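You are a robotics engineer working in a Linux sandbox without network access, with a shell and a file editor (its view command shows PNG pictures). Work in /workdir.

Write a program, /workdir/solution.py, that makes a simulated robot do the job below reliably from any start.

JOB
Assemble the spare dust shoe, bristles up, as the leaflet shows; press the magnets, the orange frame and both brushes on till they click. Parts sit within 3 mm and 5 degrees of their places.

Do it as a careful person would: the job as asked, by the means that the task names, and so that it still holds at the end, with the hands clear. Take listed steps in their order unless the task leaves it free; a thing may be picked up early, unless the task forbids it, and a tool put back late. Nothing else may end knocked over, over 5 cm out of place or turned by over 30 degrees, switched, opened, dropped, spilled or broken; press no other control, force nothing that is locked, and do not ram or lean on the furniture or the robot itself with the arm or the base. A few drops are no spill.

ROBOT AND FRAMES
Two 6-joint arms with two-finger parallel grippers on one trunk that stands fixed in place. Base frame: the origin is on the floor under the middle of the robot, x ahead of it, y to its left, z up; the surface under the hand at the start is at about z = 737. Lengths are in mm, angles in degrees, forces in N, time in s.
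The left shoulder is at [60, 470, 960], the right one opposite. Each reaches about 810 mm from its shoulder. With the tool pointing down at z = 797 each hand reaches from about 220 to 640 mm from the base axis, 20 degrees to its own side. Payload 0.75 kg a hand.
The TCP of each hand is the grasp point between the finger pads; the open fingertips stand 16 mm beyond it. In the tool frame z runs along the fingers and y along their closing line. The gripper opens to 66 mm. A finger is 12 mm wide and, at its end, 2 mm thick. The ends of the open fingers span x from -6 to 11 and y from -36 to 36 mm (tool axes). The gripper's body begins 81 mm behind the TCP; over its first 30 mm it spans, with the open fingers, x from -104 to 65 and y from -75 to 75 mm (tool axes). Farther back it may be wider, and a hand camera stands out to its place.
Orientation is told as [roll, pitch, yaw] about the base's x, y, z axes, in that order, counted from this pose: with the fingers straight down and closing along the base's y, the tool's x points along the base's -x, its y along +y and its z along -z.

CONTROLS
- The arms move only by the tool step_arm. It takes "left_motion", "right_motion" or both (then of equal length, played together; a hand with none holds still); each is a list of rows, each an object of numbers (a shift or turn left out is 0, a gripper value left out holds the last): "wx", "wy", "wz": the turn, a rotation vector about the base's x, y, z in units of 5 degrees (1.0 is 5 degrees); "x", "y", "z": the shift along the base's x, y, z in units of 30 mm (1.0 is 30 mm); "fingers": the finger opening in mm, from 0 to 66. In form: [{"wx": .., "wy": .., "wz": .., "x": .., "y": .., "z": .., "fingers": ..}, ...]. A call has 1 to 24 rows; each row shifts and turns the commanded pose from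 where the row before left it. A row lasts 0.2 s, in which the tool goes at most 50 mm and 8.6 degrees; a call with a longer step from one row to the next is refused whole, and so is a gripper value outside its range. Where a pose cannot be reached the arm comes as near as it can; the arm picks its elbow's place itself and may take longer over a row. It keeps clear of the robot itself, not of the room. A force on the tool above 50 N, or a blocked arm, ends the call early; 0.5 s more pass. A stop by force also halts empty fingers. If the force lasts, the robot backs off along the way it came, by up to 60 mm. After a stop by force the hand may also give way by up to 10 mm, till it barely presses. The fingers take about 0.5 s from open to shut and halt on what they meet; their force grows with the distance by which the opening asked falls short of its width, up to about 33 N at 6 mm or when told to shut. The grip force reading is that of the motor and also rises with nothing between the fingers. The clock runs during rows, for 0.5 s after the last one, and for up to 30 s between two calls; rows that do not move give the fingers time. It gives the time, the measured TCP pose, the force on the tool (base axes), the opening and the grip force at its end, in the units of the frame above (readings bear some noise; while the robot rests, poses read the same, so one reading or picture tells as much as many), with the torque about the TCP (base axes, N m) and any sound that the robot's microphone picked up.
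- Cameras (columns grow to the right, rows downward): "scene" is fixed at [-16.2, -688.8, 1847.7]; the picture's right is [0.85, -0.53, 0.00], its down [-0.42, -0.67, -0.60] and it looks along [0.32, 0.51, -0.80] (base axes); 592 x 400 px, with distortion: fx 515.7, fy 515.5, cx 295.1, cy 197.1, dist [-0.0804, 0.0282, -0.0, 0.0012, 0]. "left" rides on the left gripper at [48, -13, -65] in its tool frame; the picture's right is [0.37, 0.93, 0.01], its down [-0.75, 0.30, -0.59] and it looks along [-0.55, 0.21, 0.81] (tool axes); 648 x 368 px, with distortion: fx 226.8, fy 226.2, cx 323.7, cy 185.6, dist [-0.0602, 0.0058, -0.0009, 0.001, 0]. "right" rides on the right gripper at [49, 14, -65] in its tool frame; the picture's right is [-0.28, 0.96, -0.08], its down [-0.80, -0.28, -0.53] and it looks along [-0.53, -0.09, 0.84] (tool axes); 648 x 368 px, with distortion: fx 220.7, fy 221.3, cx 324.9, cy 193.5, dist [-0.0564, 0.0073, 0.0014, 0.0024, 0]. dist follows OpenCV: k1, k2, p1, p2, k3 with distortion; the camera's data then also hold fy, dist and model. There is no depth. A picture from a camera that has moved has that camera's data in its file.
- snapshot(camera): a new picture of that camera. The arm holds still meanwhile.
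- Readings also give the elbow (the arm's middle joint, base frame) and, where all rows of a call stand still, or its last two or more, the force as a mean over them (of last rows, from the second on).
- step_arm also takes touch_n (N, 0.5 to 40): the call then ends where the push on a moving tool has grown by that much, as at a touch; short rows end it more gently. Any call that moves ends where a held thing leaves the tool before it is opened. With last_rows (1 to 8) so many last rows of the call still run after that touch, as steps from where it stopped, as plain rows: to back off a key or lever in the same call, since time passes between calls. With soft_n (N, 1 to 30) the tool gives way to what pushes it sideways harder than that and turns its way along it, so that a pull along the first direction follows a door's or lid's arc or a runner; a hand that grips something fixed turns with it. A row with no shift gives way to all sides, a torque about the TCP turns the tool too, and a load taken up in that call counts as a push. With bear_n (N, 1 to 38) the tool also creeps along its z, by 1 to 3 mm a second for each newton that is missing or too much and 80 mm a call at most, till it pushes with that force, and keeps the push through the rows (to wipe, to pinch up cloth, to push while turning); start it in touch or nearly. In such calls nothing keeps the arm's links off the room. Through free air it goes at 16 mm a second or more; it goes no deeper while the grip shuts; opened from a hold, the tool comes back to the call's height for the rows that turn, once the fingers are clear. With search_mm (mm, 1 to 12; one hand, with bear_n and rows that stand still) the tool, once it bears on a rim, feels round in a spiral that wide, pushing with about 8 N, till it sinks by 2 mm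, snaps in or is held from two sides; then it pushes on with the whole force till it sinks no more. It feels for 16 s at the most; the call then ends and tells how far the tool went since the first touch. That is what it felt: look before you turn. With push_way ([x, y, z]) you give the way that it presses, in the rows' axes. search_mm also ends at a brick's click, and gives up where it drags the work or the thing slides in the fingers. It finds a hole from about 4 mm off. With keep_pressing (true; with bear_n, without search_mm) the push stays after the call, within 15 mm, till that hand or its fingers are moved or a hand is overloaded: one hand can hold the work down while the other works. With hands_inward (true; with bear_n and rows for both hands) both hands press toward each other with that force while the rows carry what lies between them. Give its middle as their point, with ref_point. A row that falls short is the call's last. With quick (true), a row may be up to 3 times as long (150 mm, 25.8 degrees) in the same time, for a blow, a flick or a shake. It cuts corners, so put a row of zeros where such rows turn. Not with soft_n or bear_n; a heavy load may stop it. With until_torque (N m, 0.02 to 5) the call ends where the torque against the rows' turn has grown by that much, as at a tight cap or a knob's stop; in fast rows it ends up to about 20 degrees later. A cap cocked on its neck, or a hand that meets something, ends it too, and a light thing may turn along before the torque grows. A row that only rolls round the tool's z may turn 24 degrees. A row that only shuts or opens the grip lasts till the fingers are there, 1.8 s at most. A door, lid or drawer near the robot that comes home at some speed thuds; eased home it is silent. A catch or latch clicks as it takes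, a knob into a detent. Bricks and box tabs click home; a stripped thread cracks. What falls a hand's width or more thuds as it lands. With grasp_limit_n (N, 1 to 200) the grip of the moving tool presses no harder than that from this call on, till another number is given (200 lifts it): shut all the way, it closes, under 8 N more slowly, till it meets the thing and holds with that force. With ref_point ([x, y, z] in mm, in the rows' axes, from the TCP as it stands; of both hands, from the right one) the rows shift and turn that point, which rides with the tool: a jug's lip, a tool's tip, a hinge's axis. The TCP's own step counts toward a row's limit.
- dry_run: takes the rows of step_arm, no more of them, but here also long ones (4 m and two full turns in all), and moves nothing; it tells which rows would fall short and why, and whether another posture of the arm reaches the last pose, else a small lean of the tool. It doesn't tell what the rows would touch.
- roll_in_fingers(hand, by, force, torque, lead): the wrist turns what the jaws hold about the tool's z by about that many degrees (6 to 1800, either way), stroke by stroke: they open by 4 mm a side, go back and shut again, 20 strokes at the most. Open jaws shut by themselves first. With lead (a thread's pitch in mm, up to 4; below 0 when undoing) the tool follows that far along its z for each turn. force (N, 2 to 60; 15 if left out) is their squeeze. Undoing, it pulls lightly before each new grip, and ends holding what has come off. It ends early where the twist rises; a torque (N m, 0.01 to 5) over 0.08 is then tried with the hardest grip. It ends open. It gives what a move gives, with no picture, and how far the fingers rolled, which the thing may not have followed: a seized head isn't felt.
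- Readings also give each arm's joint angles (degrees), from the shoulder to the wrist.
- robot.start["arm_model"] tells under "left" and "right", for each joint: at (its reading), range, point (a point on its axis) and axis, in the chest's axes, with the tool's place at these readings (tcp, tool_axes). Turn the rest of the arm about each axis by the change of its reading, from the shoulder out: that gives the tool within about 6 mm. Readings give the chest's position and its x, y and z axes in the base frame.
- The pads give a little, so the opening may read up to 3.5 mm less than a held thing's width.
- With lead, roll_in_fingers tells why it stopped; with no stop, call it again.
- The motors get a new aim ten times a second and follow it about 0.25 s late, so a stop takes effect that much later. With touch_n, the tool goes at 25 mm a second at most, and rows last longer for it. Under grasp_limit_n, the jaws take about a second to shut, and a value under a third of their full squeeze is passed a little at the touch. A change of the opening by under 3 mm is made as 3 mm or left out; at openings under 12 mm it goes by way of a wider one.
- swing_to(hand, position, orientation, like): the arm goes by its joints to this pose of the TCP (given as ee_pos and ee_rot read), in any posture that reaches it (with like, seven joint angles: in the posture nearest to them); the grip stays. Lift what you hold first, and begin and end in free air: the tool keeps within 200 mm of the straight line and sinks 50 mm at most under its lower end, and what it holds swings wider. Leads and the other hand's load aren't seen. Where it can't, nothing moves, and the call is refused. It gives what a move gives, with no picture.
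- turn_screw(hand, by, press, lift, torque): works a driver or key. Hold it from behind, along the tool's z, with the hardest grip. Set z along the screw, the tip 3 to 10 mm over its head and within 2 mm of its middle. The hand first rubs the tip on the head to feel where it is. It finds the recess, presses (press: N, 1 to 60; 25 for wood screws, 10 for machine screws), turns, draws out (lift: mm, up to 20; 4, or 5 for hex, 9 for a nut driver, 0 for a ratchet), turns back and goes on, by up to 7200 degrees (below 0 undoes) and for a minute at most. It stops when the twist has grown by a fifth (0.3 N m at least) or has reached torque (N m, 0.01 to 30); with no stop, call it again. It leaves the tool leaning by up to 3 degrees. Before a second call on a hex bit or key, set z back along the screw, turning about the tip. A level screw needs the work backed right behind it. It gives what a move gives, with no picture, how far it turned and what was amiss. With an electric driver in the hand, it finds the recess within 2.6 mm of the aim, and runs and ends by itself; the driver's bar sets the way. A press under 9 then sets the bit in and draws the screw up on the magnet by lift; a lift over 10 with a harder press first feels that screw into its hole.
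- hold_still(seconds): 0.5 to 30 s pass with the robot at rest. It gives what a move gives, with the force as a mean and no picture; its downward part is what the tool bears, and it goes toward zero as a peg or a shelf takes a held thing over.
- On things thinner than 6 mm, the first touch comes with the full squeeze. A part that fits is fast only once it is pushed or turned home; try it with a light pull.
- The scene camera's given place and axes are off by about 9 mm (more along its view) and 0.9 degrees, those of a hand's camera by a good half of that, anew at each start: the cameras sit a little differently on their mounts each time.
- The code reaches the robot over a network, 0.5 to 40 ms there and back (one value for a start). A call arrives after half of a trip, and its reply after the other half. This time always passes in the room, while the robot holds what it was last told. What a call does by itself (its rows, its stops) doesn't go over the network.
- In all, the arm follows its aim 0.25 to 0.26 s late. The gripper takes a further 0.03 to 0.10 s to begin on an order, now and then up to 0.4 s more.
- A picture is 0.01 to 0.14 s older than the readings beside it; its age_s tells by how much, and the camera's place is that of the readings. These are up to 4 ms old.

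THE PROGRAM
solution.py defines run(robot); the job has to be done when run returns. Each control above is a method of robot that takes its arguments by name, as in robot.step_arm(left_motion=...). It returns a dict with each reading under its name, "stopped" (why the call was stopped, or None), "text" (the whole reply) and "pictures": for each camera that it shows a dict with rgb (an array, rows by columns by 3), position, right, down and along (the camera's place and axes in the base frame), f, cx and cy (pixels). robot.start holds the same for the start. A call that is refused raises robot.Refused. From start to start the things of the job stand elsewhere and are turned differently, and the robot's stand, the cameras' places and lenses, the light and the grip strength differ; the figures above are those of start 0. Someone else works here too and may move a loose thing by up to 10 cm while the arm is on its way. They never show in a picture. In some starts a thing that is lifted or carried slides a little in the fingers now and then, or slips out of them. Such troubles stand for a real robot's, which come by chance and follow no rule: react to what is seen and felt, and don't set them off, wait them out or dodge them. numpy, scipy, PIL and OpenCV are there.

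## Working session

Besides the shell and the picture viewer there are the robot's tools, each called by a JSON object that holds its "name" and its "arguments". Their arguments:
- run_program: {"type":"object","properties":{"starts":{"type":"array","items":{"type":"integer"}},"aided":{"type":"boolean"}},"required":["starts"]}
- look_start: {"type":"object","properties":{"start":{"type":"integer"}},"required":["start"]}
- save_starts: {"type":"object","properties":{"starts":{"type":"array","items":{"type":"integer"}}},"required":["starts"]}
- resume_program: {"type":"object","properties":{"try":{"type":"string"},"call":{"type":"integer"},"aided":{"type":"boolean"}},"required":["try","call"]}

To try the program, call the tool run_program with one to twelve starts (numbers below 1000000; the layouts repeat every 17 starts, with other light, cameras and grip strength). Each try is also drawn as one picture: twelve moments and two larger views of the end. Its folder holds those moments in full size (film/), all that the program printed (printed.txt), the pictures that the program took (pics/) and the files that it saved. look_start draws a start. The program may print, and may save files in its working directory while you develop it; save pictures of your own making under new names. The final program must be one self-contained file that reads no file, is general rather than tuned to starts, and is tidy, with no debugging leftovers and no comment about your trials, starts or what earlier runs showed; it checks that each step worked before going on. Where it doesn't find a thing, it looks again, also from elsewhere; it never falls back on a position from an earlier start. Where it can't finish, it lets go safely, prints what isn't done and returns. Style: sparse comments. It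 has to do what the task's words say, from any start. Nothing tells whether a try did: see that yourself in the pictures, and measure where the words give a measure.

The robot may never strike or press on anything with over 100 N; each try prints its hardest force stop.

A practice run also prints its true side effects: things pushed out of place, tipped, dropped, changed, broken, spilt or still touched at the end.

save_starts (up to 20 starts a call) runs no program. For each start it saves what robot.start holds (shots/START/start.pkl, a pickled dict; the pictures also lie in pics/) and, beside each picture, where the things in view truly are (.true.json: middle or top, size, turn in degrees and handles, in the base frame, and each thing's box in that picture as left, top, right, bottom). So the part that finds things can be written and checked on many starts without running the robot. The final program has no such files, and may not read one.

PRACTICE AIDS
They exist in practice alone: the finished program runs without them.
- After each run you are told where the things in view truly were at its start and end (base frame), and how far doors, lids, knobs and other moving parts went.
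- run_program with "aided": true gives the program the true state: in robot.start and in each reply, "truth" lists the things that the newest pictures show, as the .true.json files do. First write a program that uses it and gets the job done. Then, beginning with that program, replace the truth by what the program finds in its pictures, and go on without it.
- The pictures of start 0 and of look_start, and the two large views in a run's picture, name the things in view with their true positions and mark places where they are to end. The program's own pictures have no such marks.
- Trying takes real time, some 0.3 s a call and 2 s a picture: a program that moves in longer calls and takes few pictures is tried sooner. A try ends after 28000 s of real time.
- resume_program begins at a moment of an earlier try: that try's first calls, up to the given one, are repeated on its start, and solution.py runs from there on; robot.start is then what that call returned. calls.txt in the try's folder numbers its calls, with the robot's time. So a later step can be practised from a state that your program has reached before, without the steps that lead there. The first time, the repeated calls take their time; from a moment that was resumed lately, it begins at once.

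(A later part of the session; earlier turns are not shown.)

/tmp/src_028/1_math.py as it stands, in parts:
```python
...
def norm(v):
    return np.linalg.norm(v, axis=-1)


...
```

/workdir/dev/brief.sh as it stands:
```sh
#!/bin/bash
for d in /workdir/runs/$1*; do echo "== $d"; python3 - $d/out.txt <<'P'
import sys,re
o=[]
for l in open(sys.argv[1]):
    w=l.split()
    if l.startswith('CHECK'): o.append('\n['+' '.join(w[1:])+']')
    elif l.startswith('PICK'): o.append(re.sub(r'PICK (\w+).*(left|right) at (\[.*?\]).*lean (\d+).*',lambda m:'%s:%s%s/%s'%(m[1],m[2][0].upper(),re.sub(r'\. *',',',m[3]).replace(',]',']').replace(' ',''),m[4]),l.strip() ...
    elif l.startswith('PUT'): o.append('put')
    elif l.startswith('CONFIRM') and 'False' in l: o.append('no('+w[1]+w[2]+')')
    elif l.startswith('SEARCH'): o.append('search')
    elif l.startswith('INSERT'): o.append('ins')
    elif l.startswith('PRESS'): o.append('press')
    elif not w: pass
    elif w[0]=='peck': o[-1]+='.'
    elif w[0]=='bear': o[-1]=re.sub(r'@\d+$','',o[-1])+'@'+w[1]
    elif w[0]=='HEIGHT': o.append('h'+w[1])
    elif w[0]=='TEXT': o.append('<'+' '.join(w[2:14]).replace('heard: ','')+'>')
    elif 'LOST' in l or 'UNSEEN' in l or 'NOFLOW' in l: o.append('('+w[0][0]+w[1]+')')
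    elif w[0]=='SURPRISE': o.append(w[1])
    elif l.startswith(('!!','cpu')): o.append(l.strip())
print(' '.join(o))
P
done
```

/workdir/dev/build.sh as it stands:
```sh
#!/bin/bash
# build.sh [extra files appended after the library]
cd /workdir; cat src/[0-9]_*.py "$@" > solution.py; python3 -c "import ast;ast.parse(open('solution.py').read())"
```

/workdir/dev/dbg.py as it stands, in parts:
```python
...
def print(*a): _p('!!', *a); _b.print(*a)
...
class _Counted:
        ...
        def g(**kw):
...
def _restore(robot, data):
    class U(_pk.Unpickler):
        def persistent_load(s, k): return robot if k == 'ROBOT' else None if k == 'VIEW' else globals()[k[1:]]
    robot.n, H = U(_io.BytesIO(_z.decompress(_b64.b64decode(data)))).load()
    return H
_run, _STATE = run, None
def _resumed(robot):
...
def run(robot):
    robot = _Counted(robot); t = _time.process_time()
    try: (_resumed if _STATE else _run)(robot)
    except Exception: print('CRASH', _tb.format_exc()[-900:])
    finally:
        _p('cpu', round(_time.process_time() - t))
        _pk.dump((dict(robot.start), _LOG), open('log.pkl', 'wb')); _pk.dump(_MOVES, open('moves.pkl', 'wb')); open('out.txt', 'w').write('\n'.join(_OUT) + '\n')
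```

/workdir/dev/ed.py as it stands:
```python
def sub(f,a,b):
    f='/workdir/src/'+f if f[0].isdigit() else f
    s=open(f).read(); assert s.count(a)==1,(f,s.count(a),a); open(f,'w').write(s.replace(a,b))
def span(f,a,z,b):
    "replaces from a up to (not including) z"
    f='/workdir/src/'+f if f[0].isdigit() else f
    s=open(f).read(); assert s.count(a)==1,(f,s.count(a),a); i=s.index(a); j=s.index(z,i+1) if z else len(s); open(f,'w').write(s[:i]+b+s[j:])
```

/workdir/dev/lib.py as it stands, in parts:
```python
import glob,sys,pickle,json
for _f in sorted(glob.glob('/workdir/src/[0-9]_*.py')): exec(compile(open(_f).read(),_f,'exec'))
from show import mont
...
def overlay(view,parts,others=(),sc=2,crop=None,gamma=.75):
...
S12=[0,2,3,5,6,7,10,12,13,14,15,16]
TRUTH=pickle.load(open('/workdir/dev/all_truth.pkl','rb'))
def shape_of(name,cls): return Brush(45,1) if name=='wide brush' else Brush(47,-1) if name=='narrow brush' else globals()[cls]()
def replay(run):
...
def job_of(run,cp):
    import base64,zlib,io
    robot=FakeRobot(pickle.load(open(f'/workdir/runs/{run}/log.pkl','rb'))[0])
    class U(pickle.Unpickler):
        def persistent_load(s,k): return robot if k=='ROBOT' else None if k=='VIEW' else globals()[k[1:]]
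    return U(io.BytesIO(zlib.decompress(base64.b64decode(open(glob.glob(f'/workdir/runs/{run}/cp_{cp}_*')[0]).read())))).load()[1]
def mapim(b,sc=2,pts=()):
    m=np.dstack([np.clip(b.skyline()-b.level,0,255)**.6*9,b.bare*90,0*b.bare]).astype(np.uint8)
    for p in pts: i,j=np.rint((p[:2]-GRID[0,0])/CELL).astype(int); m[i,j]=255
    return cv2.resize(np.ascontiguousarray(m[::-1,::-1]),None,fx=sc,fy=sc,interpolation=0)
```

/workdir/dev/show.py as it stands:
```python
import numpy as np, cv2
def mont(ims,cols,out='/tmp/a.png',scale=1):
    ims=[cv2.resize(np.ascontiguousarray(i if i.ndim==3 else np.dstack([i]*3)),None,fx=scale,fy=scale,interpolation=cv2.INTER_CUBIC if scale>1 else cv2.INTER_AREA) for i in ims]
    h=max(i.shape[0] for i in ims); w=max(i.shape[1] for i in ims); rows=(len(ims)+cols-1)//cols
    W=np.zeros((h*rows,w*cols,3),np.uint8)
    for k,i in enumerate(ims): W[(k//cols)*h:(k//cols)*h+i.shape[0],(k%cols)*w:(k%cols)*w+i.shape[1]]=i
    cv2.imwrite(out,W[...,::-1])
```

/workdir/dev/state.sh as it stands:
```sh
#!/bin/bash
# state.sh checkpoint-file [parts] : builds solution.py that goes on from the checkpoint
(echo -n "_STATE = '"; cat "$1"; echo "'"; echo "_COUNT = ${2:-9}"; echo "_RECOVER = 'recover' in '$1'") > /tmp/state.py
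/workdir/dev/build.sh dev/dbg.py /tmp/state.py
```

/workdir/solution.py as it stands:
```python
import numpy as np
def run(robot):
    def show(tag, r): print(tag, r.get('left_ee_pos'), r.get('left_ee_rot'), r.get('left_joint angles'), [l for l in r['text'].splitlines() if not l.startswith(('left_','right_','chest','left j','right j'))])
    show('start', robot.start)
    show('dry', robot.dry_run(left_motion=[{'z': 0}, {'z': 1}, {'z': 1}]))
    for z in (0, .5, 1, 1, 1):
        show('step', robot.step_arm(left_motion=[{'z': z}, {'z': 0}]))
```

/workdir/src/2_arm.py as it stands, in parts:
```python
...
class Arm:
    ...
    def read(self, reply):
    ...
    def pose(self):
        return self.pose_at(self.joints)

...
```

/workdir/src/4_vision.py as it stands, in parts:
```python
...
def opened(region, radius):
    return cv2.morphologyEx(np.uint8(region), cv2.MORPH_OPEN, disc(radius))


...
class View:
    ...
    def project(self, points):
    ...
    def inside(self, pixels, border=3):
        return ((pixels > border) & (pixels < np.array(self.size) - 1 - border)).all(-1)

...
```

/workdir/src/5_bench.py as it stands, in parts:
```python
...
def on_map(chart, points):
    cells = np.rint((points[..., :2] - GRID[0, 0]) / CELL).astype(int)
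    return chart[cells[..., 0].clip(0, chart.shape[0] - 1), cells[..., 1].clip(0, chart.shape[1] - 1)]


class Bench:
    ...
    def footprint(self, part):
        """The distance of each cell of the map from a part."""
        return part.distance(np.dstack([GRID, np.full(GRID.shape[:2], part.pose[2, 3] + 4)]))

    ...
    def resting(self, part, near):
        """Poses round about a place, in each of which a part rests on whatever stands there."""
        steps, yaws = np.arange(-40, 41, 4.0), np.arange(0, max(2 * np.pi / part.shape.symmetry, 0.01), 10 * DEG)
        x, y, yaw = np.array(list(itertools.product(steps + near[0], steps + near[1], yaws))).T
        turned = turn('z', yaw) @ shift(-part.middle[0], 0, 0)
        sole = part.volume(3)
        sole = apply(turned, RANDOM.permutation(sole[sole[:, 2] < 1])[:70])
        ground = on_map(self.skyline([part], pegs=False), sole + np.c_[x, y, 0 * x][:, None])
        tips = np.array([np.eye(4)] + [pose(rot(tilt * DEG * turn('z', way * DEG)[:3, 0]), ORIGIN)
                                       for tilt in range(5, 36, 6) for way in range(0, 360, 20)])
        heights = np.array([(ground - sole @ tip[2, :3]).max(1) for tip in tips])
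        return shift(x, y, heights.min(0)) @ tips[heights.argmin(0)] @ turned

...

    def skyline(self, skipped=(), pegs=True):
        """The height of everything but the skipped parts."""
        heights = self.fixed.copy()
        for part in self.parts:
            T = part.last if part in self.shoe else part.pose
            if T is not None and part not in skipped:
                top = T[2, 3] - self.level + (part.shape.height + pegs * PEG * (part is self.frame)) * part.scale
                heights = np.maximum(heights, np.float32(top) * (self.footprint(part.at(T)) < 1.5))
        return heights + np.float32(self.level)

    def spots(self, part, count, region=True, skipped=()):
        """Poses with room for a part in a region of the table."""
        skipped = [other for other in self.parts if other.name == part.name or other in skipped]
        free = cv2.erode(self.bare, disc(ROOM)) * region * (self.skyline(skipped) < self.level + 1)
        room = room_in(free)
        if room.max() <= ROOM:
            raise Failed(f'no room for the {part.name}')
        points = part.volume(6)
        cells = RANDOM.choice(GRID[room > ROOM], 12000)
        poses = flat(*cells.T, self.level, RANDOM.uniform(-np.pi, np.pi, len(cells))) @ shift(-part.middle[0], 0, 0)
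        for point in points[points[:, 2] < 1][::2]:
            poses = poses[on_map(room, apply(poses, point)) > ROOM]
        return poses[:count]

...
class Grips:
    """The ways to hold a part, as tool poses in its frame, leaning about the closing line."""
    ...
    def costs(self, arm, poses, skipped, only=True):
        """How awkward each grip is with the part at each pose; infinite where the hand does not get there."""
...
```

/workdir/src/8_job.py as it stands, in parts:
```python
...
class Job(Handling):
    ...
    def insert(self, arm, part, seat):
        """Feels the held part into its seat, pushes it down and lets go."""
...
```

View /tmp/a.png

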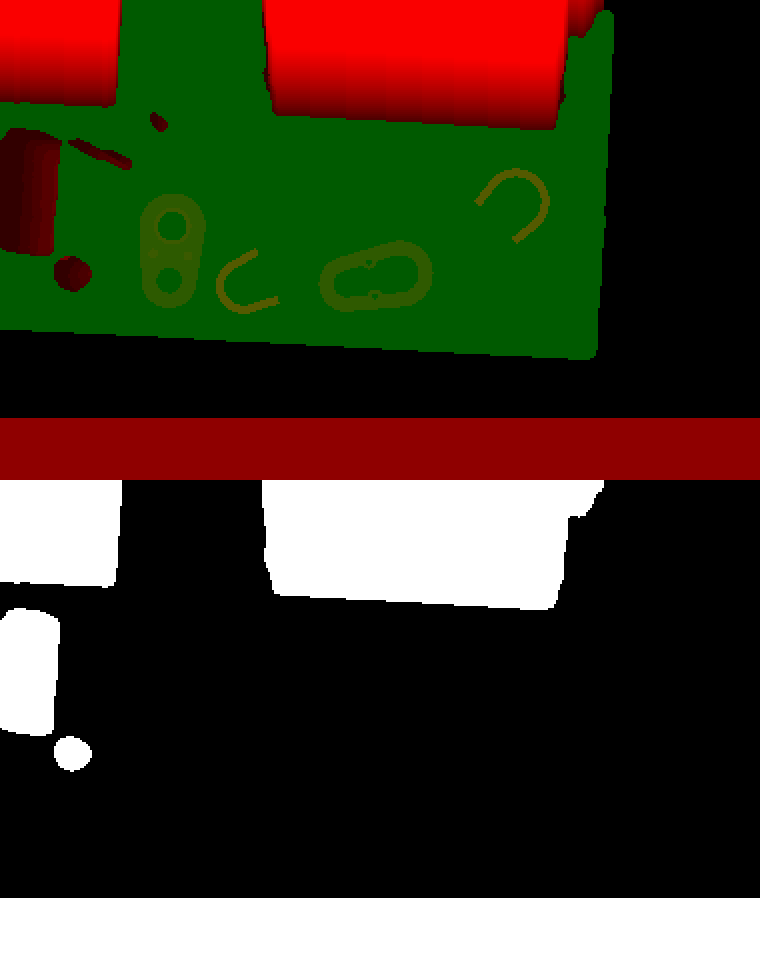

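```bash
cd /workdir/dev && python3 - <<'P'
from ed import *
span('5_bench.py','    def skyline(self','    def spots','''    def heights(self, skipped, pegs):
        """The height above the table of all parts but the skipped ones."""
        heights = np.zeros_like(self.fixed)
        for part in self.parts:
            T = part.last if part in self.shoe else part.pose
            if T is not None and part not in skipped:
                top = T[2, 3] - self.level + (part.shape.height + pegs * (part is self.frame)) * part.scale
                heights = np.maximum(heights, np.float32(top) * (self.footprint(part.at(T)) < 1.5))
        return heights

    def skyline(self, skipped=()):
        return np.maximum(self.fixed, self.heights(skipped, PEG)) + np.float32(self.level)

''')
sub('5_bench.py',"on_map(self.skyline([part], pegs=False), sole","self.level + on_map(self.heights([part], 0), sole")
P
cat > /tmp/cmp.py <<'P'
import sys,glob,pickle,time,resource
src=sys.argv[1]
code=open('/workdir/dev/lib.py').read().replace("/workdir/src/[0-9]_*.py",src+"/[0-9]_*.py"); sys.path.insert(0,'/workdir/dev'); exec(code)
job=job_of('028_start39','207'); b=job.bench; part=b.inserts[0]; t=time.time()
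spots=b.spots(part,600); g=Grips(b,part); c=g.costs(job.arms[0],spots,[part]); s2=b.spots(b.body,3000,skipped=b.parts)
print(src,np.isfinite(c).sum(),c[np.isfinite(c)].sum(),s2.sum(),time.time()-t,resource.getrusage(0).ru_maxrss/1e3)
print(g.costs(job.arms[0],spots[:0],[part]).shape, g.costs(job.arms[0],spots[:3],[part],np.zeros(len(g.poses),bool)).shape)
P
python3 /tmp/cmp.py /tmp/src_028; python3 /tmp/cmp.py /workdir/src; cd /workdir; dev/build.sh dev/dbg.py; sed -i "s/_p('cpu', round(_time.process_time() - t))/_p('cpu', round(_time.process_time() - t), 'MB', __import__('resource').getrusage(0).ru_maxrss \/\/ 1000)/" dev/dbg.py; dev/build.sh dev/dbg.py
```

```text
/tmp/src_028 29124 10672.138620616932 4201511.430335483 0.8935818672180176 527.028
(0, 168) (3, 168)
/workdir/src 29124 10672.138620616932 4201511.430335483 0.5932176113128662 223.528
(0, 168) (3, 168)
```

```bash
cd /workdir && python3 - <<'P'
import sys; sys.path.insert(0,'dev')
from ed import *
sub('/workdir/dev/dbg.py',"    return H\n","""    if not hasattr(H.bench, 'foreign'):
        H.bench.foreign = opened(H.bench.fixed > 0, 12) > 0
        for a in H.arms: a.adrift = True
    return H
""")
P
dev/state.sh runs/028_start39/cp_290_recover.z 1
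```

```text
(no output)
```

{"name": "resume_program", "arguments": {"try": "028_start39", "call": 290, "aided": true}}

```text
start 39: the program ran to its end; ended at 655 s after 84 calls; force stops 0; side effects: none; picture: runs/031_start39/film.png
truly, at the start (base frame, mm): dust shoe body middle [576.0, 57.0, 746.0], turned -88.0 degrees; spindle collar middle [570.0, 340.0, 749.0], turned -16.0 degrees; hose grille middle [434.0, -20.0, 748.0], turned 64.0 degrees; magnet plug middle [354.0, -135.0, 744.0], turned 19.0 degrees; magnet plug middle [491.0, -193.0, 744.0], turned 160.0 degrees; brush frame middle [426.0, 120.0, 747.0], turned 100.0 degrees; wide brush middle [541.0, -93.0, 760.0], turned 135.0 degrees; narrow brush middle [416.0, 319.0, 760.0], turned 113.0 degrees
truly, at the end (base frame, mm): dust shoe body middle [456.0, 429.0, 746.0], turned 175.0 degrees; spindle collar middle [493.0, 426.0, 753.0], turned 26.0 degrees; hose grille middle [411.0, 433.0, 758.0], turned -5.0 degrees; magnet plug middle [453.0, 456.0, 755.0], turned -94.0 degrees; brush frame middle [426.0, 120.0, 747.0], turned 100.0 degrees; wide brush middle [541.0, -93.0, 760.0], turned 135.0 degrees; narrow brush middle [416.0, 319.0, 760.0], turned 113.0 degrees; jog wheel middle [432.0, 556.0, 750.0], turned -147.0 degrees; front shell middle [551.0, 625.0, 746.0], turned -93.0 degrees; selector knob middle [598.0, 490.0, 751.0], turned -137.0 degrees; crank handle middle [612.0, 532.0, 750.0], turned -61.0 degrees
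```

```bash
cd /workdir && cut -c1-140 runs/031_start39/out.txt; grep -n swing runs/031_start39/calls.txt | cut -c1-250; dev/build.sh dev/dbg.py
```

```text
CHECKPOINT recover 290 
CONFIRM #6 body [462. 432.] True Body [452.4 432.3 752.2] dz 0.0 tilt 0.0
CONFIRM #7 grille [418. 435.] False Grille
CHECKPOINT grille 318 
PICK grille left at [408. 435.] grip [0. 0. 9.] lean 0 call 318
   track #8 grille  LOST share 0.00 n 0 
   track #9 grille  LOST share 0.00 n 0 
   settle x1 [-0.25  0.53  0.98  0.16 -0.17  0.01]
   width 11.1 closed 10.8 lifted 10.8
PUT grille [531. 342.] -45
PICK grille left at [531. 342.] grip [0. 0. 9.] lean 0 call 336
   track #11 grille  [0.68 1.35 0.64] share 1.00 n 40 
   track #12 grille  [ 0.01 -0.02  0.21] share 1.00 n 36 
   settle x1 [-1.05  0.1   0.55 -0.12 -0.18 -0.15]
   width 11.1 closed 10.8 lifted 10.8
INSERT grille call 346
   track #13 body  [-3.52  0.55 -0.87] share 1.00 n 67 
   track #14 body  [ 0.02 -0.02 -0.26] share 1.00 n 56 
   settle x2 [ 0.21 -0.17 -0.78 -0.13 -0.3  -0.25]
   peck [-0.8  -0.31 -5.26 -0.17 -0.03  0.06] F 3
   bear 8 [-0.52 -0.39 -9.98 -0.19 -0.28  0.05] F 11 open 10.8
PRESS grille 0.0 call 360
   track #15 body  [-0.63  0.32  0.88] share 0.86 n 131 
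   track #16 body  [-0.14  0.19  0.05] share 0.86 n 93 
   settle x1 [ 0.42 -0.36  0.53 -0.05  0.03  0.01]
   bear 8 [ 0.49 -0.47 -3.85 -0.3  -0.15  0.1 ] F 14 open 34.0
   HEIGHT 1.2
cpu 6 MB 299
291:291 528.4 s swing_to
302:302 544.1 s swing_to
```

{"name": "run_program", "arguments": {"starts": [39,47,16,4,44,48,49,50], "aided": true}}

```text
start 39: the program ran to its end; ended at 848 s after 491 calls; force stops 0; side effects: none; picture: runs/032_start39/film.png
truly, at the start (base frame, mm): dust shoe body middle [576.0, 57.0, 746.0], turned -88.0 degrees; spindle collar middle [570.0, 340.0, 749.0], turned -16.0 degrees; hose grille middle [434.0, -20.0, 748.0], turned 64.0 degrees; magnet plug middle [354.0, -135.0, 744.0], turned 19.0 degrees; magnet plug middle [491.0, -193.0, 744.0], turned 160.0 degrees; brush frame middle [426.0, 120.0, 747.0], turned 100.0 degrees; wide brush middle [541.0, -93.0, 760.0], turned 135.0 degrees; narrow brush middle [416.0, 319.0, 760.0], turned 113.0 degrees
truly, at the end (base frame, mm): dust shoe body middle [494.0, 440.0, 746.0], turned -20.0 degrees; spindle collar middle [459.0, 452.0, 753.0], turned 55.0 degrees; hose grille middle [536.0, 425.0, 758.0], turned -110.0 degrees; magnet plug middle [508.0, 462.0, 755.0], turned -108.0 degrees; magnet plug middle [490.0, 413.0, 755.0], turned -14.0 degrees; brush frame middle [494.0, 440.0, 762.0], turned -20.0 degrees; wide brush middle [456.0, 453.0, 784.0], turned -19.0 degrees; narrow brush middle [537.0, 424.0, 784.0], turned -20.0 degrees; jog wheel middle [432.0, 556.0, 750.0], turned -147.0 degrees; front shell middle [551.0, 625.0, 746.0], turned -93.0 degrees; crank handle middle [612.0, 532.0, 750.0], turned -61.0 degrees; selector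 knob middle [655.0, 438.0, 751.0], turned -107.0 degrees
The dust shoe is assembled.

start 47: the program ran to its end; ended at 836 s after 486 calls; force stops 0; side effects: none; picture: runs/032_start47/film.png
truly, at the start (base frame, mm): dust shoe body middle [539.0, 24.0, 756.0], turned -94.0 degrees; spindle collar middle [364.0, 215.0, 759.0], turned -12.0 degrees; hose grille middle [522.0, -249.0, 759.0], turned 70.0 degrees; magnet plug middle [584.0, -116.0, 754.0], turned 118.0 degrees; magnet plug middle [441.0, -88.0, 754.0], turned 14.0 degrees; brush frame middle [362.0, 73.0, 757.0], turned -3.0 degrees; wide brush middle [507.0, 206.0, 770.0], turned -90.0 degrees; narrow brush middle [471.0, -168.0, 770.0], turned 7.0 degrees; jog wheel middle [348.0, 416.0, 759.0], turned -112.0 degrees; leaflet middle [724.0, -25.0, 881.0], turned -91.0 degrees
truly, at the end (base frame, mm): dust shoe body middle [448.0, 321.0, 756.0], turned -174.0 degrees; spindle collar middle [487.0, 325.0, 763.0], turned 0.0 degrees; hose grille middle [401.0, 316.0, 768.0], turned 141.0 degrees; magnet plug middle [445.0, 293.0, 766.0], turned -168.0 degrees; magnet plug middle [439.0, 348.0, 766.0], turned 5.0 degrees; brush frame middle [448.0, 321.0, 772.0], turned -174.0 degrees; wide brush middle [490.0, 326.0, 796.0], turned -174.0 degrees; narrow brush middle [400.0, 316.0, 796.0], turned -173.0 degrees; jog wheel middle [348.0, 416.0, 759.0], turned -112.0 degrees; crank handle middle [459.0, 483.0, 758.0], turned -96.0 degrees; front shell middle [456.0, 556.0, 754.0], turned -92.0 degrees; selector knob middle [528.0, 437.0, 759.0], turned -110.0 degrees; controller case middle [470.0, 660.0, 758.0], turned -89.0 degrees; selector knob middle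 [595.0, 411.0, 759.0], turned -43.0 degrees; circuit board middle [462.0, 766.0, 765.0], turned -83.0 degrees
Trying again: something stands on the free table.
The dust shoe is assembled.

start 16: the program ran to its end; ended at 996 s after 546 calls; force stops 0; side effects: none; picture: runs/032_start16/film.png
truly, at the start (base frame, mm): dust shoe body middle [513.0, 18.0, 744.0], turned -100.0 degrees; spindle collar middle [391.0, 303.0, 747.0], turned 5.0 degrees; hose grille middle [400.0, -208.0, 747.0], turned 116.0 degrees; magnet plug middle [460.0, -216.0, 742.0], turned 87.0 degrees; brush frame middle [364.0, -77.0, 745.0], turned -107.0 degrees; wide brush middle [498.0, -143.0, 758.0], turned -114.0 degrees; narrow brush middle [441.0, 180.0, 758.0], turned 57.0 degrees; leaflet middle [681.0, 99.0, 870.0], turned -88.0 degrees; jog wheel middle [333.0, 445.0, 747.0], turned -73.0 degrees
truly, at the end (base frame, mm): dust shoe body middle [389.0, 171.0, 744.0], turned 86.0 degrees; spindle collar middle [391.0, 303.0, 747.0], turned 5.0 degrees; hose grille middle [400.0, -208.0, 747.0], turned 116.0 degrees; magnet plug middle [364.0, 178.0, 753.0], turned 133.0 degrees; magnet plug middle [600.0, -150.0, 742.0], turned 129.0 degrees; brush frame middle [364.0, -77.0, 745.0], turned -107.0 degrees; wide brush middle [431.0, 36.0, 758.0], turned -125.0 degrees; narrow brush middle [480.0, 321.0, 758.0], turned -174.0 degrees; jog wheel middle [333.0, 445.0, 747.0], turned -73.0 degrees; crank handle middle [428.0, 478.0, 747.0], turned -108.0 degrees; front shell middle [429.0, 622.0, 743.0], turned -87.0 degrees; selector knob middle [503.0, 474.0, 748.0], turned -64.0 degrees; selector knob middle [576.0, 494.0, 748.0], turned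 -93.0 degrees
Trying again: the wide brush has moved.
Trying again: the hands cannot get at the second magnet.
Trying again: the hands cannot get at the second magnet.
Trying again: the hands cannot get at the second magnet.
Trying again: the hands cannot get at the second magnet.
Trying again: the hands cannot get at the second magnet.
Trying again: the hands cannot get at the second magnet.
Trying again: the hands cannot get at the second magnet.
Trying again: the hands cannot get at the second magnet.
Trying again: the hands cannot get at the second magnet.
Trying again: the hands cannot get at the second magnet.
Stopped: the hands cannot get at the second magnet. Not fitted: frame, wide brush, narrow brush, collar, grille, second magnet.

start 4: the program ran to its end; ended at 939 s after 542 calls; force stops 0; side effects: none; picture: runs/032_start4/film.png
truly, at the start (base frame, mm): dust shoe body middle [461.0, 158.0, 747.0], turned -78.0 degrees; spindle collar middle [274.0, 334.0, 750.0], turned 48.0 degrees; hose grille middle [321.0, -35.0, 749.0], turned -176.0 degrees; magnet plug middle [377.0, -17.0, 745.0], turned -13.0 degrees; magnet plug middle [377.0, -80.0, 745.0], turned 122.0 degrees; brush frame middle [317.0, 127.0, 747.0], turned -94.0 degrees; wide brush middle [421.0, 383.0, 761.0], turned 88.0 degrees; narrow brush middle [458.0, -68.0, 761.0], turned 162.0 degrees; selector knob middle [500.0, 500.0, 751.0], turned -46.0 degrees; selector knob middle [437.0, 524.0, 751.0], turned -105.0 degrees; crank handle middle [417.0, 574.0, 750.0], turned -124.0 degrees; jog wheel middle [271.0, 561.0, 751.0], turned -102.0 degrees; front shell middle [337.0, 650.0, 746.0], turned -89.0 degrees; leaflet middle [658.0, 130.0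, 872.0], turned -83.0 degrees; leaflet middle [583.0, 767.0, 872.0], turned -83.0 degrees
truly, at the end (base frame, mm): dust shoe body middle [407.0, 331.0, 747.0], turned 116.0 degrees; spindle collar middle [424.0, 296.0, 754.0], turned 164.0 degrees; hose grille middle [386.0, 375.0, 759.0], turned -19.0 degrees; magnet plug middle [429.0, 349.0, 756.0], turned -45.0 degrees; magnet plug middle [379.0, 325.0, 756.0], turned 139.0 degrees; brush frame middle [407.0, 331.0, 763.0], turned 116.0 degrees; wide brush middle [425.0, 293.0, 787.0], turned 115.0 degrees; narrow brush middle [386.0, 376.0, 787.0], turned 115.0 degrees; jog wheel middle [271.0, 561.0, 751.0], turned -102.0 degrees; selector knob middle [437.0, 524.0, 751.0], turned -105.0 degrees; front shell middle [337.0, 650.0, 746.0], turned -89.0 degrees; selector knob middle [500.0, 500.0, 751.0], turned -46.0 degrees; controller case middle [342.0, 749.0, 750.0], turned -83.0 degrees; leaflet middle [583.0, 767.0, 872.0], turned -83.0 degrees
Trying again: the narrow brush has moved.
The dust shoe is assembled.

start 44: the program ran to its end; ended at 923 s after 516 calls; force stops 0; side effects: none; picture: runs/032_start44/film.png
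truly, at the start (base frame, mm): dust shoe body middle [359.0, 104.0, 743.0], turned -107.0 degrees; spindle collar middle [236.0, 240.0, 746.0], turned -77.0 degrees; hose grille middle [259.0, -147.0, 745.0], turned -49.0 degrees; magnet plug middle [390.0, -95.0, 741.0], turned -43.0 degrees; magnet plug middle [341.0, -227.0, 741.0], turned -32.0 degrees; brush frame middle [241.0, -8.0, 743.0], turned 106.0 degrees; wide brush middle [422.0, -155.0, 756.0], turned -81.0 degrees; narrow brush middle [351.0, 263.0, 756.0], turned 103.0 degrees; leaflet middle [584.0, 57.0, 868.0], turned -84.0 degrees; selector knob middle [416.0, 402.0, 747.0], turned -62.0 degrees; jog wheel middle [257.0, 428.0, 746.0], turned -118.0 degrees
truly, at the end (base frame, mm): dust shoe body middle [359.0, 105.0, 743.0], turned -107.0 degrees; spindle collar middle [369.0, 140.0, 749.0], turned 133.0 degrees; hose grille middle [346.0, 62.0, 755.0], turned 73.0 degrees; magnet plug middle [332.0, 107.0, 752.0], turned -47.0 degrees; magnet plug middle [382.0, 92.0, 752.0], turned -75.0 degrees; brush frame middle [359.0, 105.0, 758.0], turned -107.0 degrees; wide brush middle [370.0, 143.0, 781.0], turned -107.0 degrees; narrow brush middle [345.0, 62.0, 781.0], turned -107.0 degrees; front shell middle [292.0, 560.0, 742.0], turned -65.0 degrees; controller case middle [227.0, 648.0, 745.0], turned -71.0 degrees; leaflet middle [507.0, 695.0, 868.0], turned -83.0 degrees; circuit board middle [263.0, 766.0, 753.0], turned -83.0 degrees
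Trying again: the wide brush has moved.
The dust shoe is assembled.

start 48: the program ran to its end; ended at 857 s after 494 calls; force stops 0; side effects: none; picture: runs/032_start48/film.png
truly, at the start (base frame, mm): dust shoe body middle [464.0, 112.0, 752.0], turned -116.0 degrees; spindle collar middle [291.0, 287.0, 755.0], turned -50.0 degrees; hose grille middle [388.0, -52.0, 754.0], turned 28.0 degrees; magnet plug middle [533.0, -12.0, 750.0], turned 112.0 degrees; magnet plug middle [272.0, -72.0, 750.0], turned 66.0 degrees; brush frame middle [330.0, 100.0, 752.0], turned -88.0 degrees; wide brush middle [404.0, 401.0, 766.0], turned 69.0 degrees; narrow brush middle [493.0, -157.0, 766.0], turned -142.0 degrees; crank handle middle [425.0, 491.0, 755.0], turned -57.0 degrees; leaflet middle [669.0, 128.0, 877.0], turned -88.0 degrees; selector knob middle [527.0, 462.0, 756.0], turned -139.0 degrees; jog wheel middle [327.0, 534.0, 756.0], turned -123.0 degrees
truly, at the end (base frame, mm): dust shoe body middle [425.0, 234.0, 752.0], turned -57.0 degrees; spindle collar middle [404.0, 267.0, 759.0], turned 24.0 degrees; hose grille middle [452.0, 194.0, 764.0], turned 170.0 degrees; magnet plug middle [452.0, 244.0, 761.0], turned 81.0 degrees; magnet plug middle [406.0, 214.0, 761.0], turned -55.0 degrees; brush frame middle [425.0, 234.0, 768.0], turned -57.0 degrees; wide brush middle [402.0, 270.0, 792.0], turned -57.0 degrees; narrow brush middle [452.0, 194.0, 792.0], turned -57.0 degrees; jog wheel middle [327.0, 534.0, 756.0], turned -123.0 degrees; crank handle middle [425.0, 491.0, 755.0], turned -57.0 degrees; front shell middle [388.0, 651.0, 751.0], turned -97.0 degrees; selector knob middle [527.0, 462.0, 756.0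], turned -139.0 degrees; selector knob middle [520.0, 637.0, 756.0], turned -38.0 degrees; controller case middle [417.0, 775.0, 755.0], turned -96.0 degrees
The dust shoe is assembled.

start 49: the program ran to its end; ended at 970 s after 575 calls; force stops 0; side effects: none; picture: runs/032_start49/film.png
truly, at the start (base frame, mm): dust shoe body middle [486.0, 78.0, 757.0], turned -92.0 degrees; spindle collar middle [516.0, 234.0, 760.0], turned -82.0 degrees; hose grille middle [360.0, -185.0, 759.0], turned 0.0 degrees; magnet plug middle [277.0, 92.0, 755.0], turned -71.0 degrees; magnet plug middle [577.0, 70.0, 755.0], turned 135.0 degrees; brush frame middle [354.0, 101.0, 757.0], turned -107.0 degrees; wide brush middle [512.0, 362.0, 770.0], turned -88.0 degrees; narrow brush middle [493.0, -161.0, 770.0], turned -16.0 degrees; leaflet middle [703.0, 54.0, 882.0], turned -91.0 degrees; jog wheel middle [353.0, 495.0, 760.0], turned -35.0 degrees
truly, at the end (base frame, mm): dust shoe body middle [395.0, 281.0, 757.0], turned -52.0 degrees; spindle collar middle [373.0, 310.0, 763.0], turned -51.0 degrees; hose grille middle [424.0, 245.0, 768.0], turned -142.0 degrees; magnet plug middle [378.0, 260.0, 766.0], turned -113.0 degrees; magnet plug middle [420.0, 292.0, 766.0], turned -59.0 degrees; brush frame middle [395.0, 281.0, 772.0], turned -52.0 degrees; wide brush middle [370.0, 313.0, 795.0], turned -52.0 degrees; narrow brush middle [424.0, 244.0, 795.0], turned -52.0 degrees; selector knob middle [501.0, 458.0, 761.0], turned -54.0 degrees; selector knob middle [557.0, 511.0, 761.0], turned -88.0 degrees
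Trying again: the wide brush is not home.
The dust shoe is assembled.

start 50: the program ran to its end; ended at 1167 s after 701 calls; force stops 0; side effects: none; picture: runs/032_start50/film.png
truly, at the start (base frame, mm): dust shoe body middle [513.0, 18.0, 744.0], turned -100.0 degrees; spindle collar middle [391.0, 303.0, 747.0], turned 5.0 degrees; hose grille middle [400.0, -208.0, 747.0], turned 116.0 degrees; magnet plug middle [460.0, -216.0, 742.0], turned 87.0 degrees; magnet plug middle [600.0, -150.0, 742.0], turned 129.0 degrees; brush frame middle [364.0, -77.0, 745.0], turned -107.0 degrees; wide brush middle [498.0, -143.0, 758.0], turned -114.0 degrees; narrow brush middle [441.0, 180.0, 758.0], turned 57.0 degrees; leaflet middle [681.0, 99.0, 870.0], turned -88.0 degrees; jog wheel middle [333.0, 445.0, 747.0], turned -73.0 degrees
truly, at the end (base frame, mm): dust shoe body middle [373.0, 309.0, 744.0], turned -62.0 degrees; spindle collar middle [356.0, 342.0, 751.0], turned -16.0 degrees; hose grille middle [394.0, 270.0, 756.0], turned -103.0 degrees; magnet plug middle [353.0, 292.0, 753.0], turned 115.0 degrees; magnet plug middle [399.0, 316.0, 753.0], turned -47.0 degrees; brush frame middle [373.0, 309.0, 760.0], turned -62.0 degrees; wide brush middle [355.0, 344.0, 782.0], turned -63.0 degrees; narrow brush middle [395.0, 269.0, 782.0], turned -62.0 degrees; jog wheel middle [333.0, 445.0, 747.0], turned -73.0 degrees; crank handle middle [428.0, 478.0, 747.0], turned -108.0 degrees; front shell middle [429.0, 622.0, 743.0], turned -87.0 degrees; selector knob middle [503.0, 474.0, 748.0], turned -64.0 degrees; controller case middle [406.0, 713.0, 746.0], turned -91.0 degrees; selector knob middle [576.0, 494.0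, 748.0], turned -93.0 degrees; circuit board middle [430.0, 774.0, 754.0], turned -85.0 degrees
Trying again: the collar has moved.
Trying again: the first magnet is not where it was.
Trying again: the left hand lost its hold.
Trying again: something stands on the free table.
The dust shoe is assembled.
```

```bash
cd /workdir && dev/brief.sh 032 2>&1 | cut -c1-420 | grep -v "^$"; ls runs/032_start16 | grep cp_
```

```text
== /workdir/runs/032_start16
no(#21second) no(#22second) no(#23second) search search search search search search search search 
[first magnet 106 level 736.5 scale 0.924] narrow:L[447,182]/0 put body:L[517,18]/36 put first:R[465,-215]/39 #46 !! Trying again: the wide brush has moved. 
[recover 180] first:R[465,-216]/0 put first:R[432,-144]/44 put first:L[414,42]/0 ins... <snap>@8 
[second magnet 285] wide:R[550,-190]/12 put !! Trying again: the hands cannot get at the second magnet. 
[recover 308] !! Trying again: the hands cannot get at the second magnet. 
[recover 333] !! Trying again: the hands cannot get at the second magnet. 
[recover 359] !! Trying again: the hands cannot get at the second magnet. 
[recover 385] !! Trying again: the hands cannot get at the second magnet. 
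[recover 411] !! Trying again: the hands cannot get at the second magnet. 
[recover 437] !! Trying again: the hands cannot get at the second magnet. 
[recover 463] !! Trying again: the hands cannot get at the second magnet. 
[recover 489] !! Trying again: the hands cannot get at the second magnet. 
[recover 516] !! Trying again: the hands cannot get at the second magnet. !! Stopped: the hands cannot get at the second magnet. Not fitted: frame, wide brush, narrow brush, collar, grille, second magnet. cpu 100 MB 542
== /workdir/runs/032_start39
[first magnet 77 level 737.3 scale 0.928] body:L[572,63]/12 put first:R[351,-132]/44 put first:L[381,24]/0 ins....@8 press <snap> h1.4 
[second magnet 165] second:R[489,-189]/44 put second:L[360,48]/0 ins. <snap>@8 
[collar 217] collar:L[564,345]/0 ins.@8 press@8 h1.1 
[grille 260] grille:L[430,-14]/12 put grille:L[498,207]/0 ins.@8 press@8 h0.9 
[frame 326] frame:L[421,125]/0 ins.@8 press@17 <snap>@24 h0.6 
[wide brush 373] wide:R[536,-86]/12 put wide:L[396,21]/0 ins..@8 press <snap>@8 h-13.3 
[narrow brush 441] narrow:L[409,327]/0 ins..@8 press (t#82)@8 <snap>@17 h-12.5 !! The dust shoe is assembled. cpu 66 MB 416
== /workdir/runs/032_start4
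[first magnet 79 level 736.9 scale 0.995] wide:L[414,387]/0 put body:L[454,159]/12 put first:R[370,-79]/9 #30 !! Trying again: the narrow brush has moved. 
[recover 130] no(#37narrow) narrow:R[479,-125]/0 put first:R[369,-80]/9 put first:L[354,18]/34 put first:L[387,60]/0 ins..@8 <snap> 
[second magnet 247] second:L[370,-16]/0 put second:L[372,234]/39 put second:L[402,219]/0 ins. <snap>@8 
[collar 309] collar:L[267,336]/0 ins.@8 press@8 h0.6 
[grille 349] grille:L[313,-34]/0 ins.@8 press@8 h0.6 
[frame 390] frame:L[309,128]/0 ins. <snap>@8 
[wide brush 419] wide:L[306,474]/0 ins...@8 press@8 <snap>@17 h-13.8 
[narrow brush 469] narrow:R[429,-30]/0 put narrow:L[381,9]/0 ins.@8 press@8 <snap>@17 h-15.0 !! The dust shoe is assembled. cpu 84 MB 511
== /workdir/runs/032_start44
[first magnet 83 level 735.2 scale 0.925] first:R[339,-228]/0 #22 !! Trying again: the wide brush has moved. 
[recover 88] first:R[340,-229]/0 put first:R[312,-168]/44 put first:L[384,-9]/0 ins. <snap>@8 
[second magnet 180] second:R[390,-98]/0 put second:R[378,-156]/34 put second:L[357,-15]/0 ins. <snap>@8 
[collar 243] collar:L[238,239]/24 (h#54) ins.@8 press@8 h1.1 
[grille 285] grille:R[258,-148]/12 put grille:L[327,-12]/0 ins.@8 press@8 h0.9 
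[frame 346] frame:R[241,-9]/24 put frame:L[363,-51]/0 ins. <snap>@8 
[wide brush 400] wide:R[455,-211]/0 put wide:L[345,-57]/0 ins.@8 press@8 <snap>@17 h-14.5 
[narrow brush 466] narrow:L[353,265]/0 ins.@8 press (t#93) (t#94)@8 <snap>@17 h-12.4 !! The dust shoe is assembled. cpu 81 MB 511
== /workdir/runs/032_start47
[first magnet 77 level 745.5 scale 0.982] body:L[533,25]/12 put first:R[578,-116]/27 put first:R[504,-30]/27 put first:L[387,-129]/44 put first:L[375,153]/0 ins.@8 <snap> 
[second magnet 180] second:L[436,-89]/34 put second:L[582,258]/0 ins. <snap>@8 
[collar 227] collar:L[358,215]/0 ins.@8 press@8 h0.5 
[grille 264] grille:R[516,-248]/0 put grille:L[366,-21]/0 ins.@8 press@8 h1.1 
[frame 325] frame:L[356,73]/0 ins.@8 press@24 <snap>@30 h0.3 
[wide brush 368] wide:L[501,203]/0 ins.@8 press <snap> h-11.8 
[narrow brush 409] narrow:R[468,-167]/0 put narrow:L[402,-6]/0 #80 !! Trying again: something stands on the free table. 
[recover 436] narrow:L[402,-6]/0 ins.@8 <snap> !! The dust shoe is assembled. cpu 70 MB 503
== /workdir/runs/032_start48
[first magnet 81 level 742.0 scale 0.989] body:L[463,113]/0 put first:R[532,-11]/34 put first:L[480,54]/18 put first:L[447,87]/0 ins. <snap>@8 
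[second magnet 166] second:R[272,-72]/39 put second:L[393,-3]/0 ins..@8 press <snap> h1.2 
[collar 224] collar:L[289,287]/0 ins.@8 press@8 h1.5 
[grille 262] grille:R[387,-52]/0 put grille:L[336,-30]/0 ins.@8 press@8 h1.3 
[frame 325] frame:L[329,100]/0 ins.@8 press@24 <snap>@30 h1.1 
[wide brush 367] wide:L[403,406]/0 ins.@8 press@17 <snap>@24 h-15.1 
[narrow brush 413] narrow:R[490,-160]/0 put narrow:L[357,-3]/0 ins...@8 press@17 <snap>@24 h-14.2 !! The dust shoe is assembled. cpu 71 MB 512
== /workdir/runs/032_start49
no(#21second) 
[first magnet 85 level 747.8 scale 0.938] body:L[484,76]/12 put first:L[576,67]/27 put first:L[438,66]/34 put first:L[456,57]/0 ins <snap>.@8 
[second magnet 169] second:L[274,90]/9 put second:L[462,72]/34 put second:L[435,57]/0 ins.....@8 <snap> <pop> press <snap> h1.4 
[collar 250] collar:L[514,231]/0 ins.@8 press@8 h1.5 
[grille 287] grille:R[357,-187]/0 put grille:L[366,-21]/0 ins.@8 press@8 h1.4 
[frame 346] frame:L[352,99]/0 ins.@8 press <snap>@8 h1.4 
[wide brush 385] wide:L[511,356]/0 ins.@8 press h-inf !! Trying again: the wide brush is not home. 
[recover 417] wide:L[369,309]/0 (h#88) put wide:L[465,351]/0 ins.@8 press@8 <snap>@17 h-11.8 
[narrow brush 507] narrow:R[493,-164]/0 put (h#100) narrow:L[378,-12]/0 ins.@8 press (t#106) (t#106) (t#107)@24 <snap>@30 h-13.5 !! The dust shoe is assembled. cpu 81 MB 508
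== /workdir/runs/032_start50
[first magnet 77 level 736.0 scale 0.925] collar:L[395,303]/0 (t#23) #23 !! Trying again: the collar has moved. 
[recover 86] no(#30collar) body:L[518,18]/36 put wide:R[502,-146]/12 put first:R[603,-150]/27 put first:R[447,-111]/34 put first:R[438,-90]/18 (t#48) !! Trying again: the first magnet is not where it was. 
[recover 205] first:R[439,-94]/9 put first:L[384,30]/0 ins. <snap>@8 
[second magnet 276] second:R[466,-217]/34 put second:L[483,21]/18 put second:L[405,132]/0 ins... <snap>@8 
[collar 345] collar:L[462,356]/0 ins.@8 press@8 h1.2 
[grille 388] grille:R[405,-208]/24 put grille:L[468,9]/12 put grille:L[474,87]/0 ins...@8 press@8 h0.8 
[frame 470] frame:L[369,-78]/12 ins <stopped in row 21 (left hand): the held thing left the tool;> !! Trying again: the left hand lost its hold. 
[recover 485] no(#102narrow) no(#102narrow) frame:L[455,153]/0 put #107 !! Trying again: something stands on the free table. put 
[recover 538] frame:L[483,366]/0 ins.@8 press@17 <snap>@24 h1.1 
[wide brush 607] wide:L[390,60]/0 ins.@8 press@17 <snap>@24 h-13.7 
[narrow brush 652] narrow:L[455,189]/0 ins.@8 press (t#136)@17 <snap>@24 h-13.6 !! The dust shoe is assembled. cpu 97 MB 531
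cp_106_firstmagnet.z
cp_180_recover.z
cp_285_secondmagnet.z
cp_308_recover.z
cp_333_recover.z
cp_359_recover.z
cp_385_recover.z
cp_411_recover.z
cp_437_recover.z
cp_463_recover.z
cp_489_recover.z
cp_516_recover.z
```

```bash
cd /workdir && grep -n "second magnet\|SEARCH" runs/032_start16/out.txt | head -24 | cut -c1-130; cd dev; python3 - <<'P'
from lib import *
job=job_of('032_start16','308'); b=job.bench
m=mapim(b,2,[np.array([604,-150])]); 
V=replay('032_start16'); ims=[]
p=np.array([604,-150,742.])
for v in V[:32]:
    px=v.project(p)
    if v.inside(px) and (p-v.eye)@v.pose[:3,2]>0:
        im=overlay(v,[],sc=4); u=((px+.5)*4).astype(int); c=76; im=np.pad(im,((c,c),(c,c),(0,0)))[u[1]:u[1]+2*c,u[0]:u[0]+2*c].copy(); cv2.putText(im,'%d d%d'%(v.index,norm(p-v.eye)),(2,12),0,.45,(255,255,0),1); ims.append(im)
ims+= [0*ims[0]]*(-len(ims)%5)
cv2.imwrite('/tmp/a.png',np.vstack([m]+[np.hstack(ims[i:i+5]) for i in range(0,len(ims),5)])[...,::-1])
P
```

```text
8:CONFIRM #21 second magnet [ 603. -149.] False LyingMagnet
9:CONFIRM #22 second magnet [ 603. -150.] False LyingMagnet
10:CONFIRM #23 second magnet [ 603. -150.] False LyingMagnet
11:SEARCH [ 609. -105.  737.]
12:SEARCH [ 489. -120.  737.]
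13:SEARCH [ 603. -156.  737.]
14:SEARCH [ 552. -150.  737.]
15:SEARCH [588.  48. 737.]
16:SEARCH [ 831. -135.  737.]
17:SEARCH [504. -33. 737.]
18:SEARCH [510.  42. 737.]
20:CONFIRM #37 second magnet [ 603. -149.] True LyingMagnet [ 604.6 -149.4  742. ] dz 0.0 tilt 0.0
45:CONFIRM #55 second magnet [ 605. -149.] True LyingMagnet [ 604.6 -149.5  742. ] dz 0.0 tilt 0.0
72:CHECKPOINT second magnet 285 
81:!! Trying again: the hands cannot get at the second magnet.
83:CONFIRM #76 second magnet [ 605. -149.] True LyingMagnet [ 604.7 -149.4  742. ] dz 0.0 tilt 0.0
84:!! Trying again: the hands cannot get at the second magnet.
86:CONFIRM #83 second magnet [ 605. -149.] True LyingMagnet [ 605.  -149.4  742. ] dz 0.0 tilt 0.0
87:!! Trying again: the hands cannot get at the second magnet.
89:CONFIRM #90 second magnet [ 605. -149.] True LyingMagnet [ 604.8 -149.4  742. ] dz 0.0 tilt 0.0
90:!! Trying again: the hands cannot get at the second magnet.
92:CONFIRM #97 second magnet [ 605. -149.] True LyingMagnet [ 604.6 -149.7  742. ] dz 0.0 tilt 0.0
93:!! Trying again: the hands cannot get at the second magnet.
95:CONFIRM #104 second magnet [ 605. -150.] True LyingMagnet [ 604.7 -149.6  742. ] dz 0.0 tilt 0.0
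```

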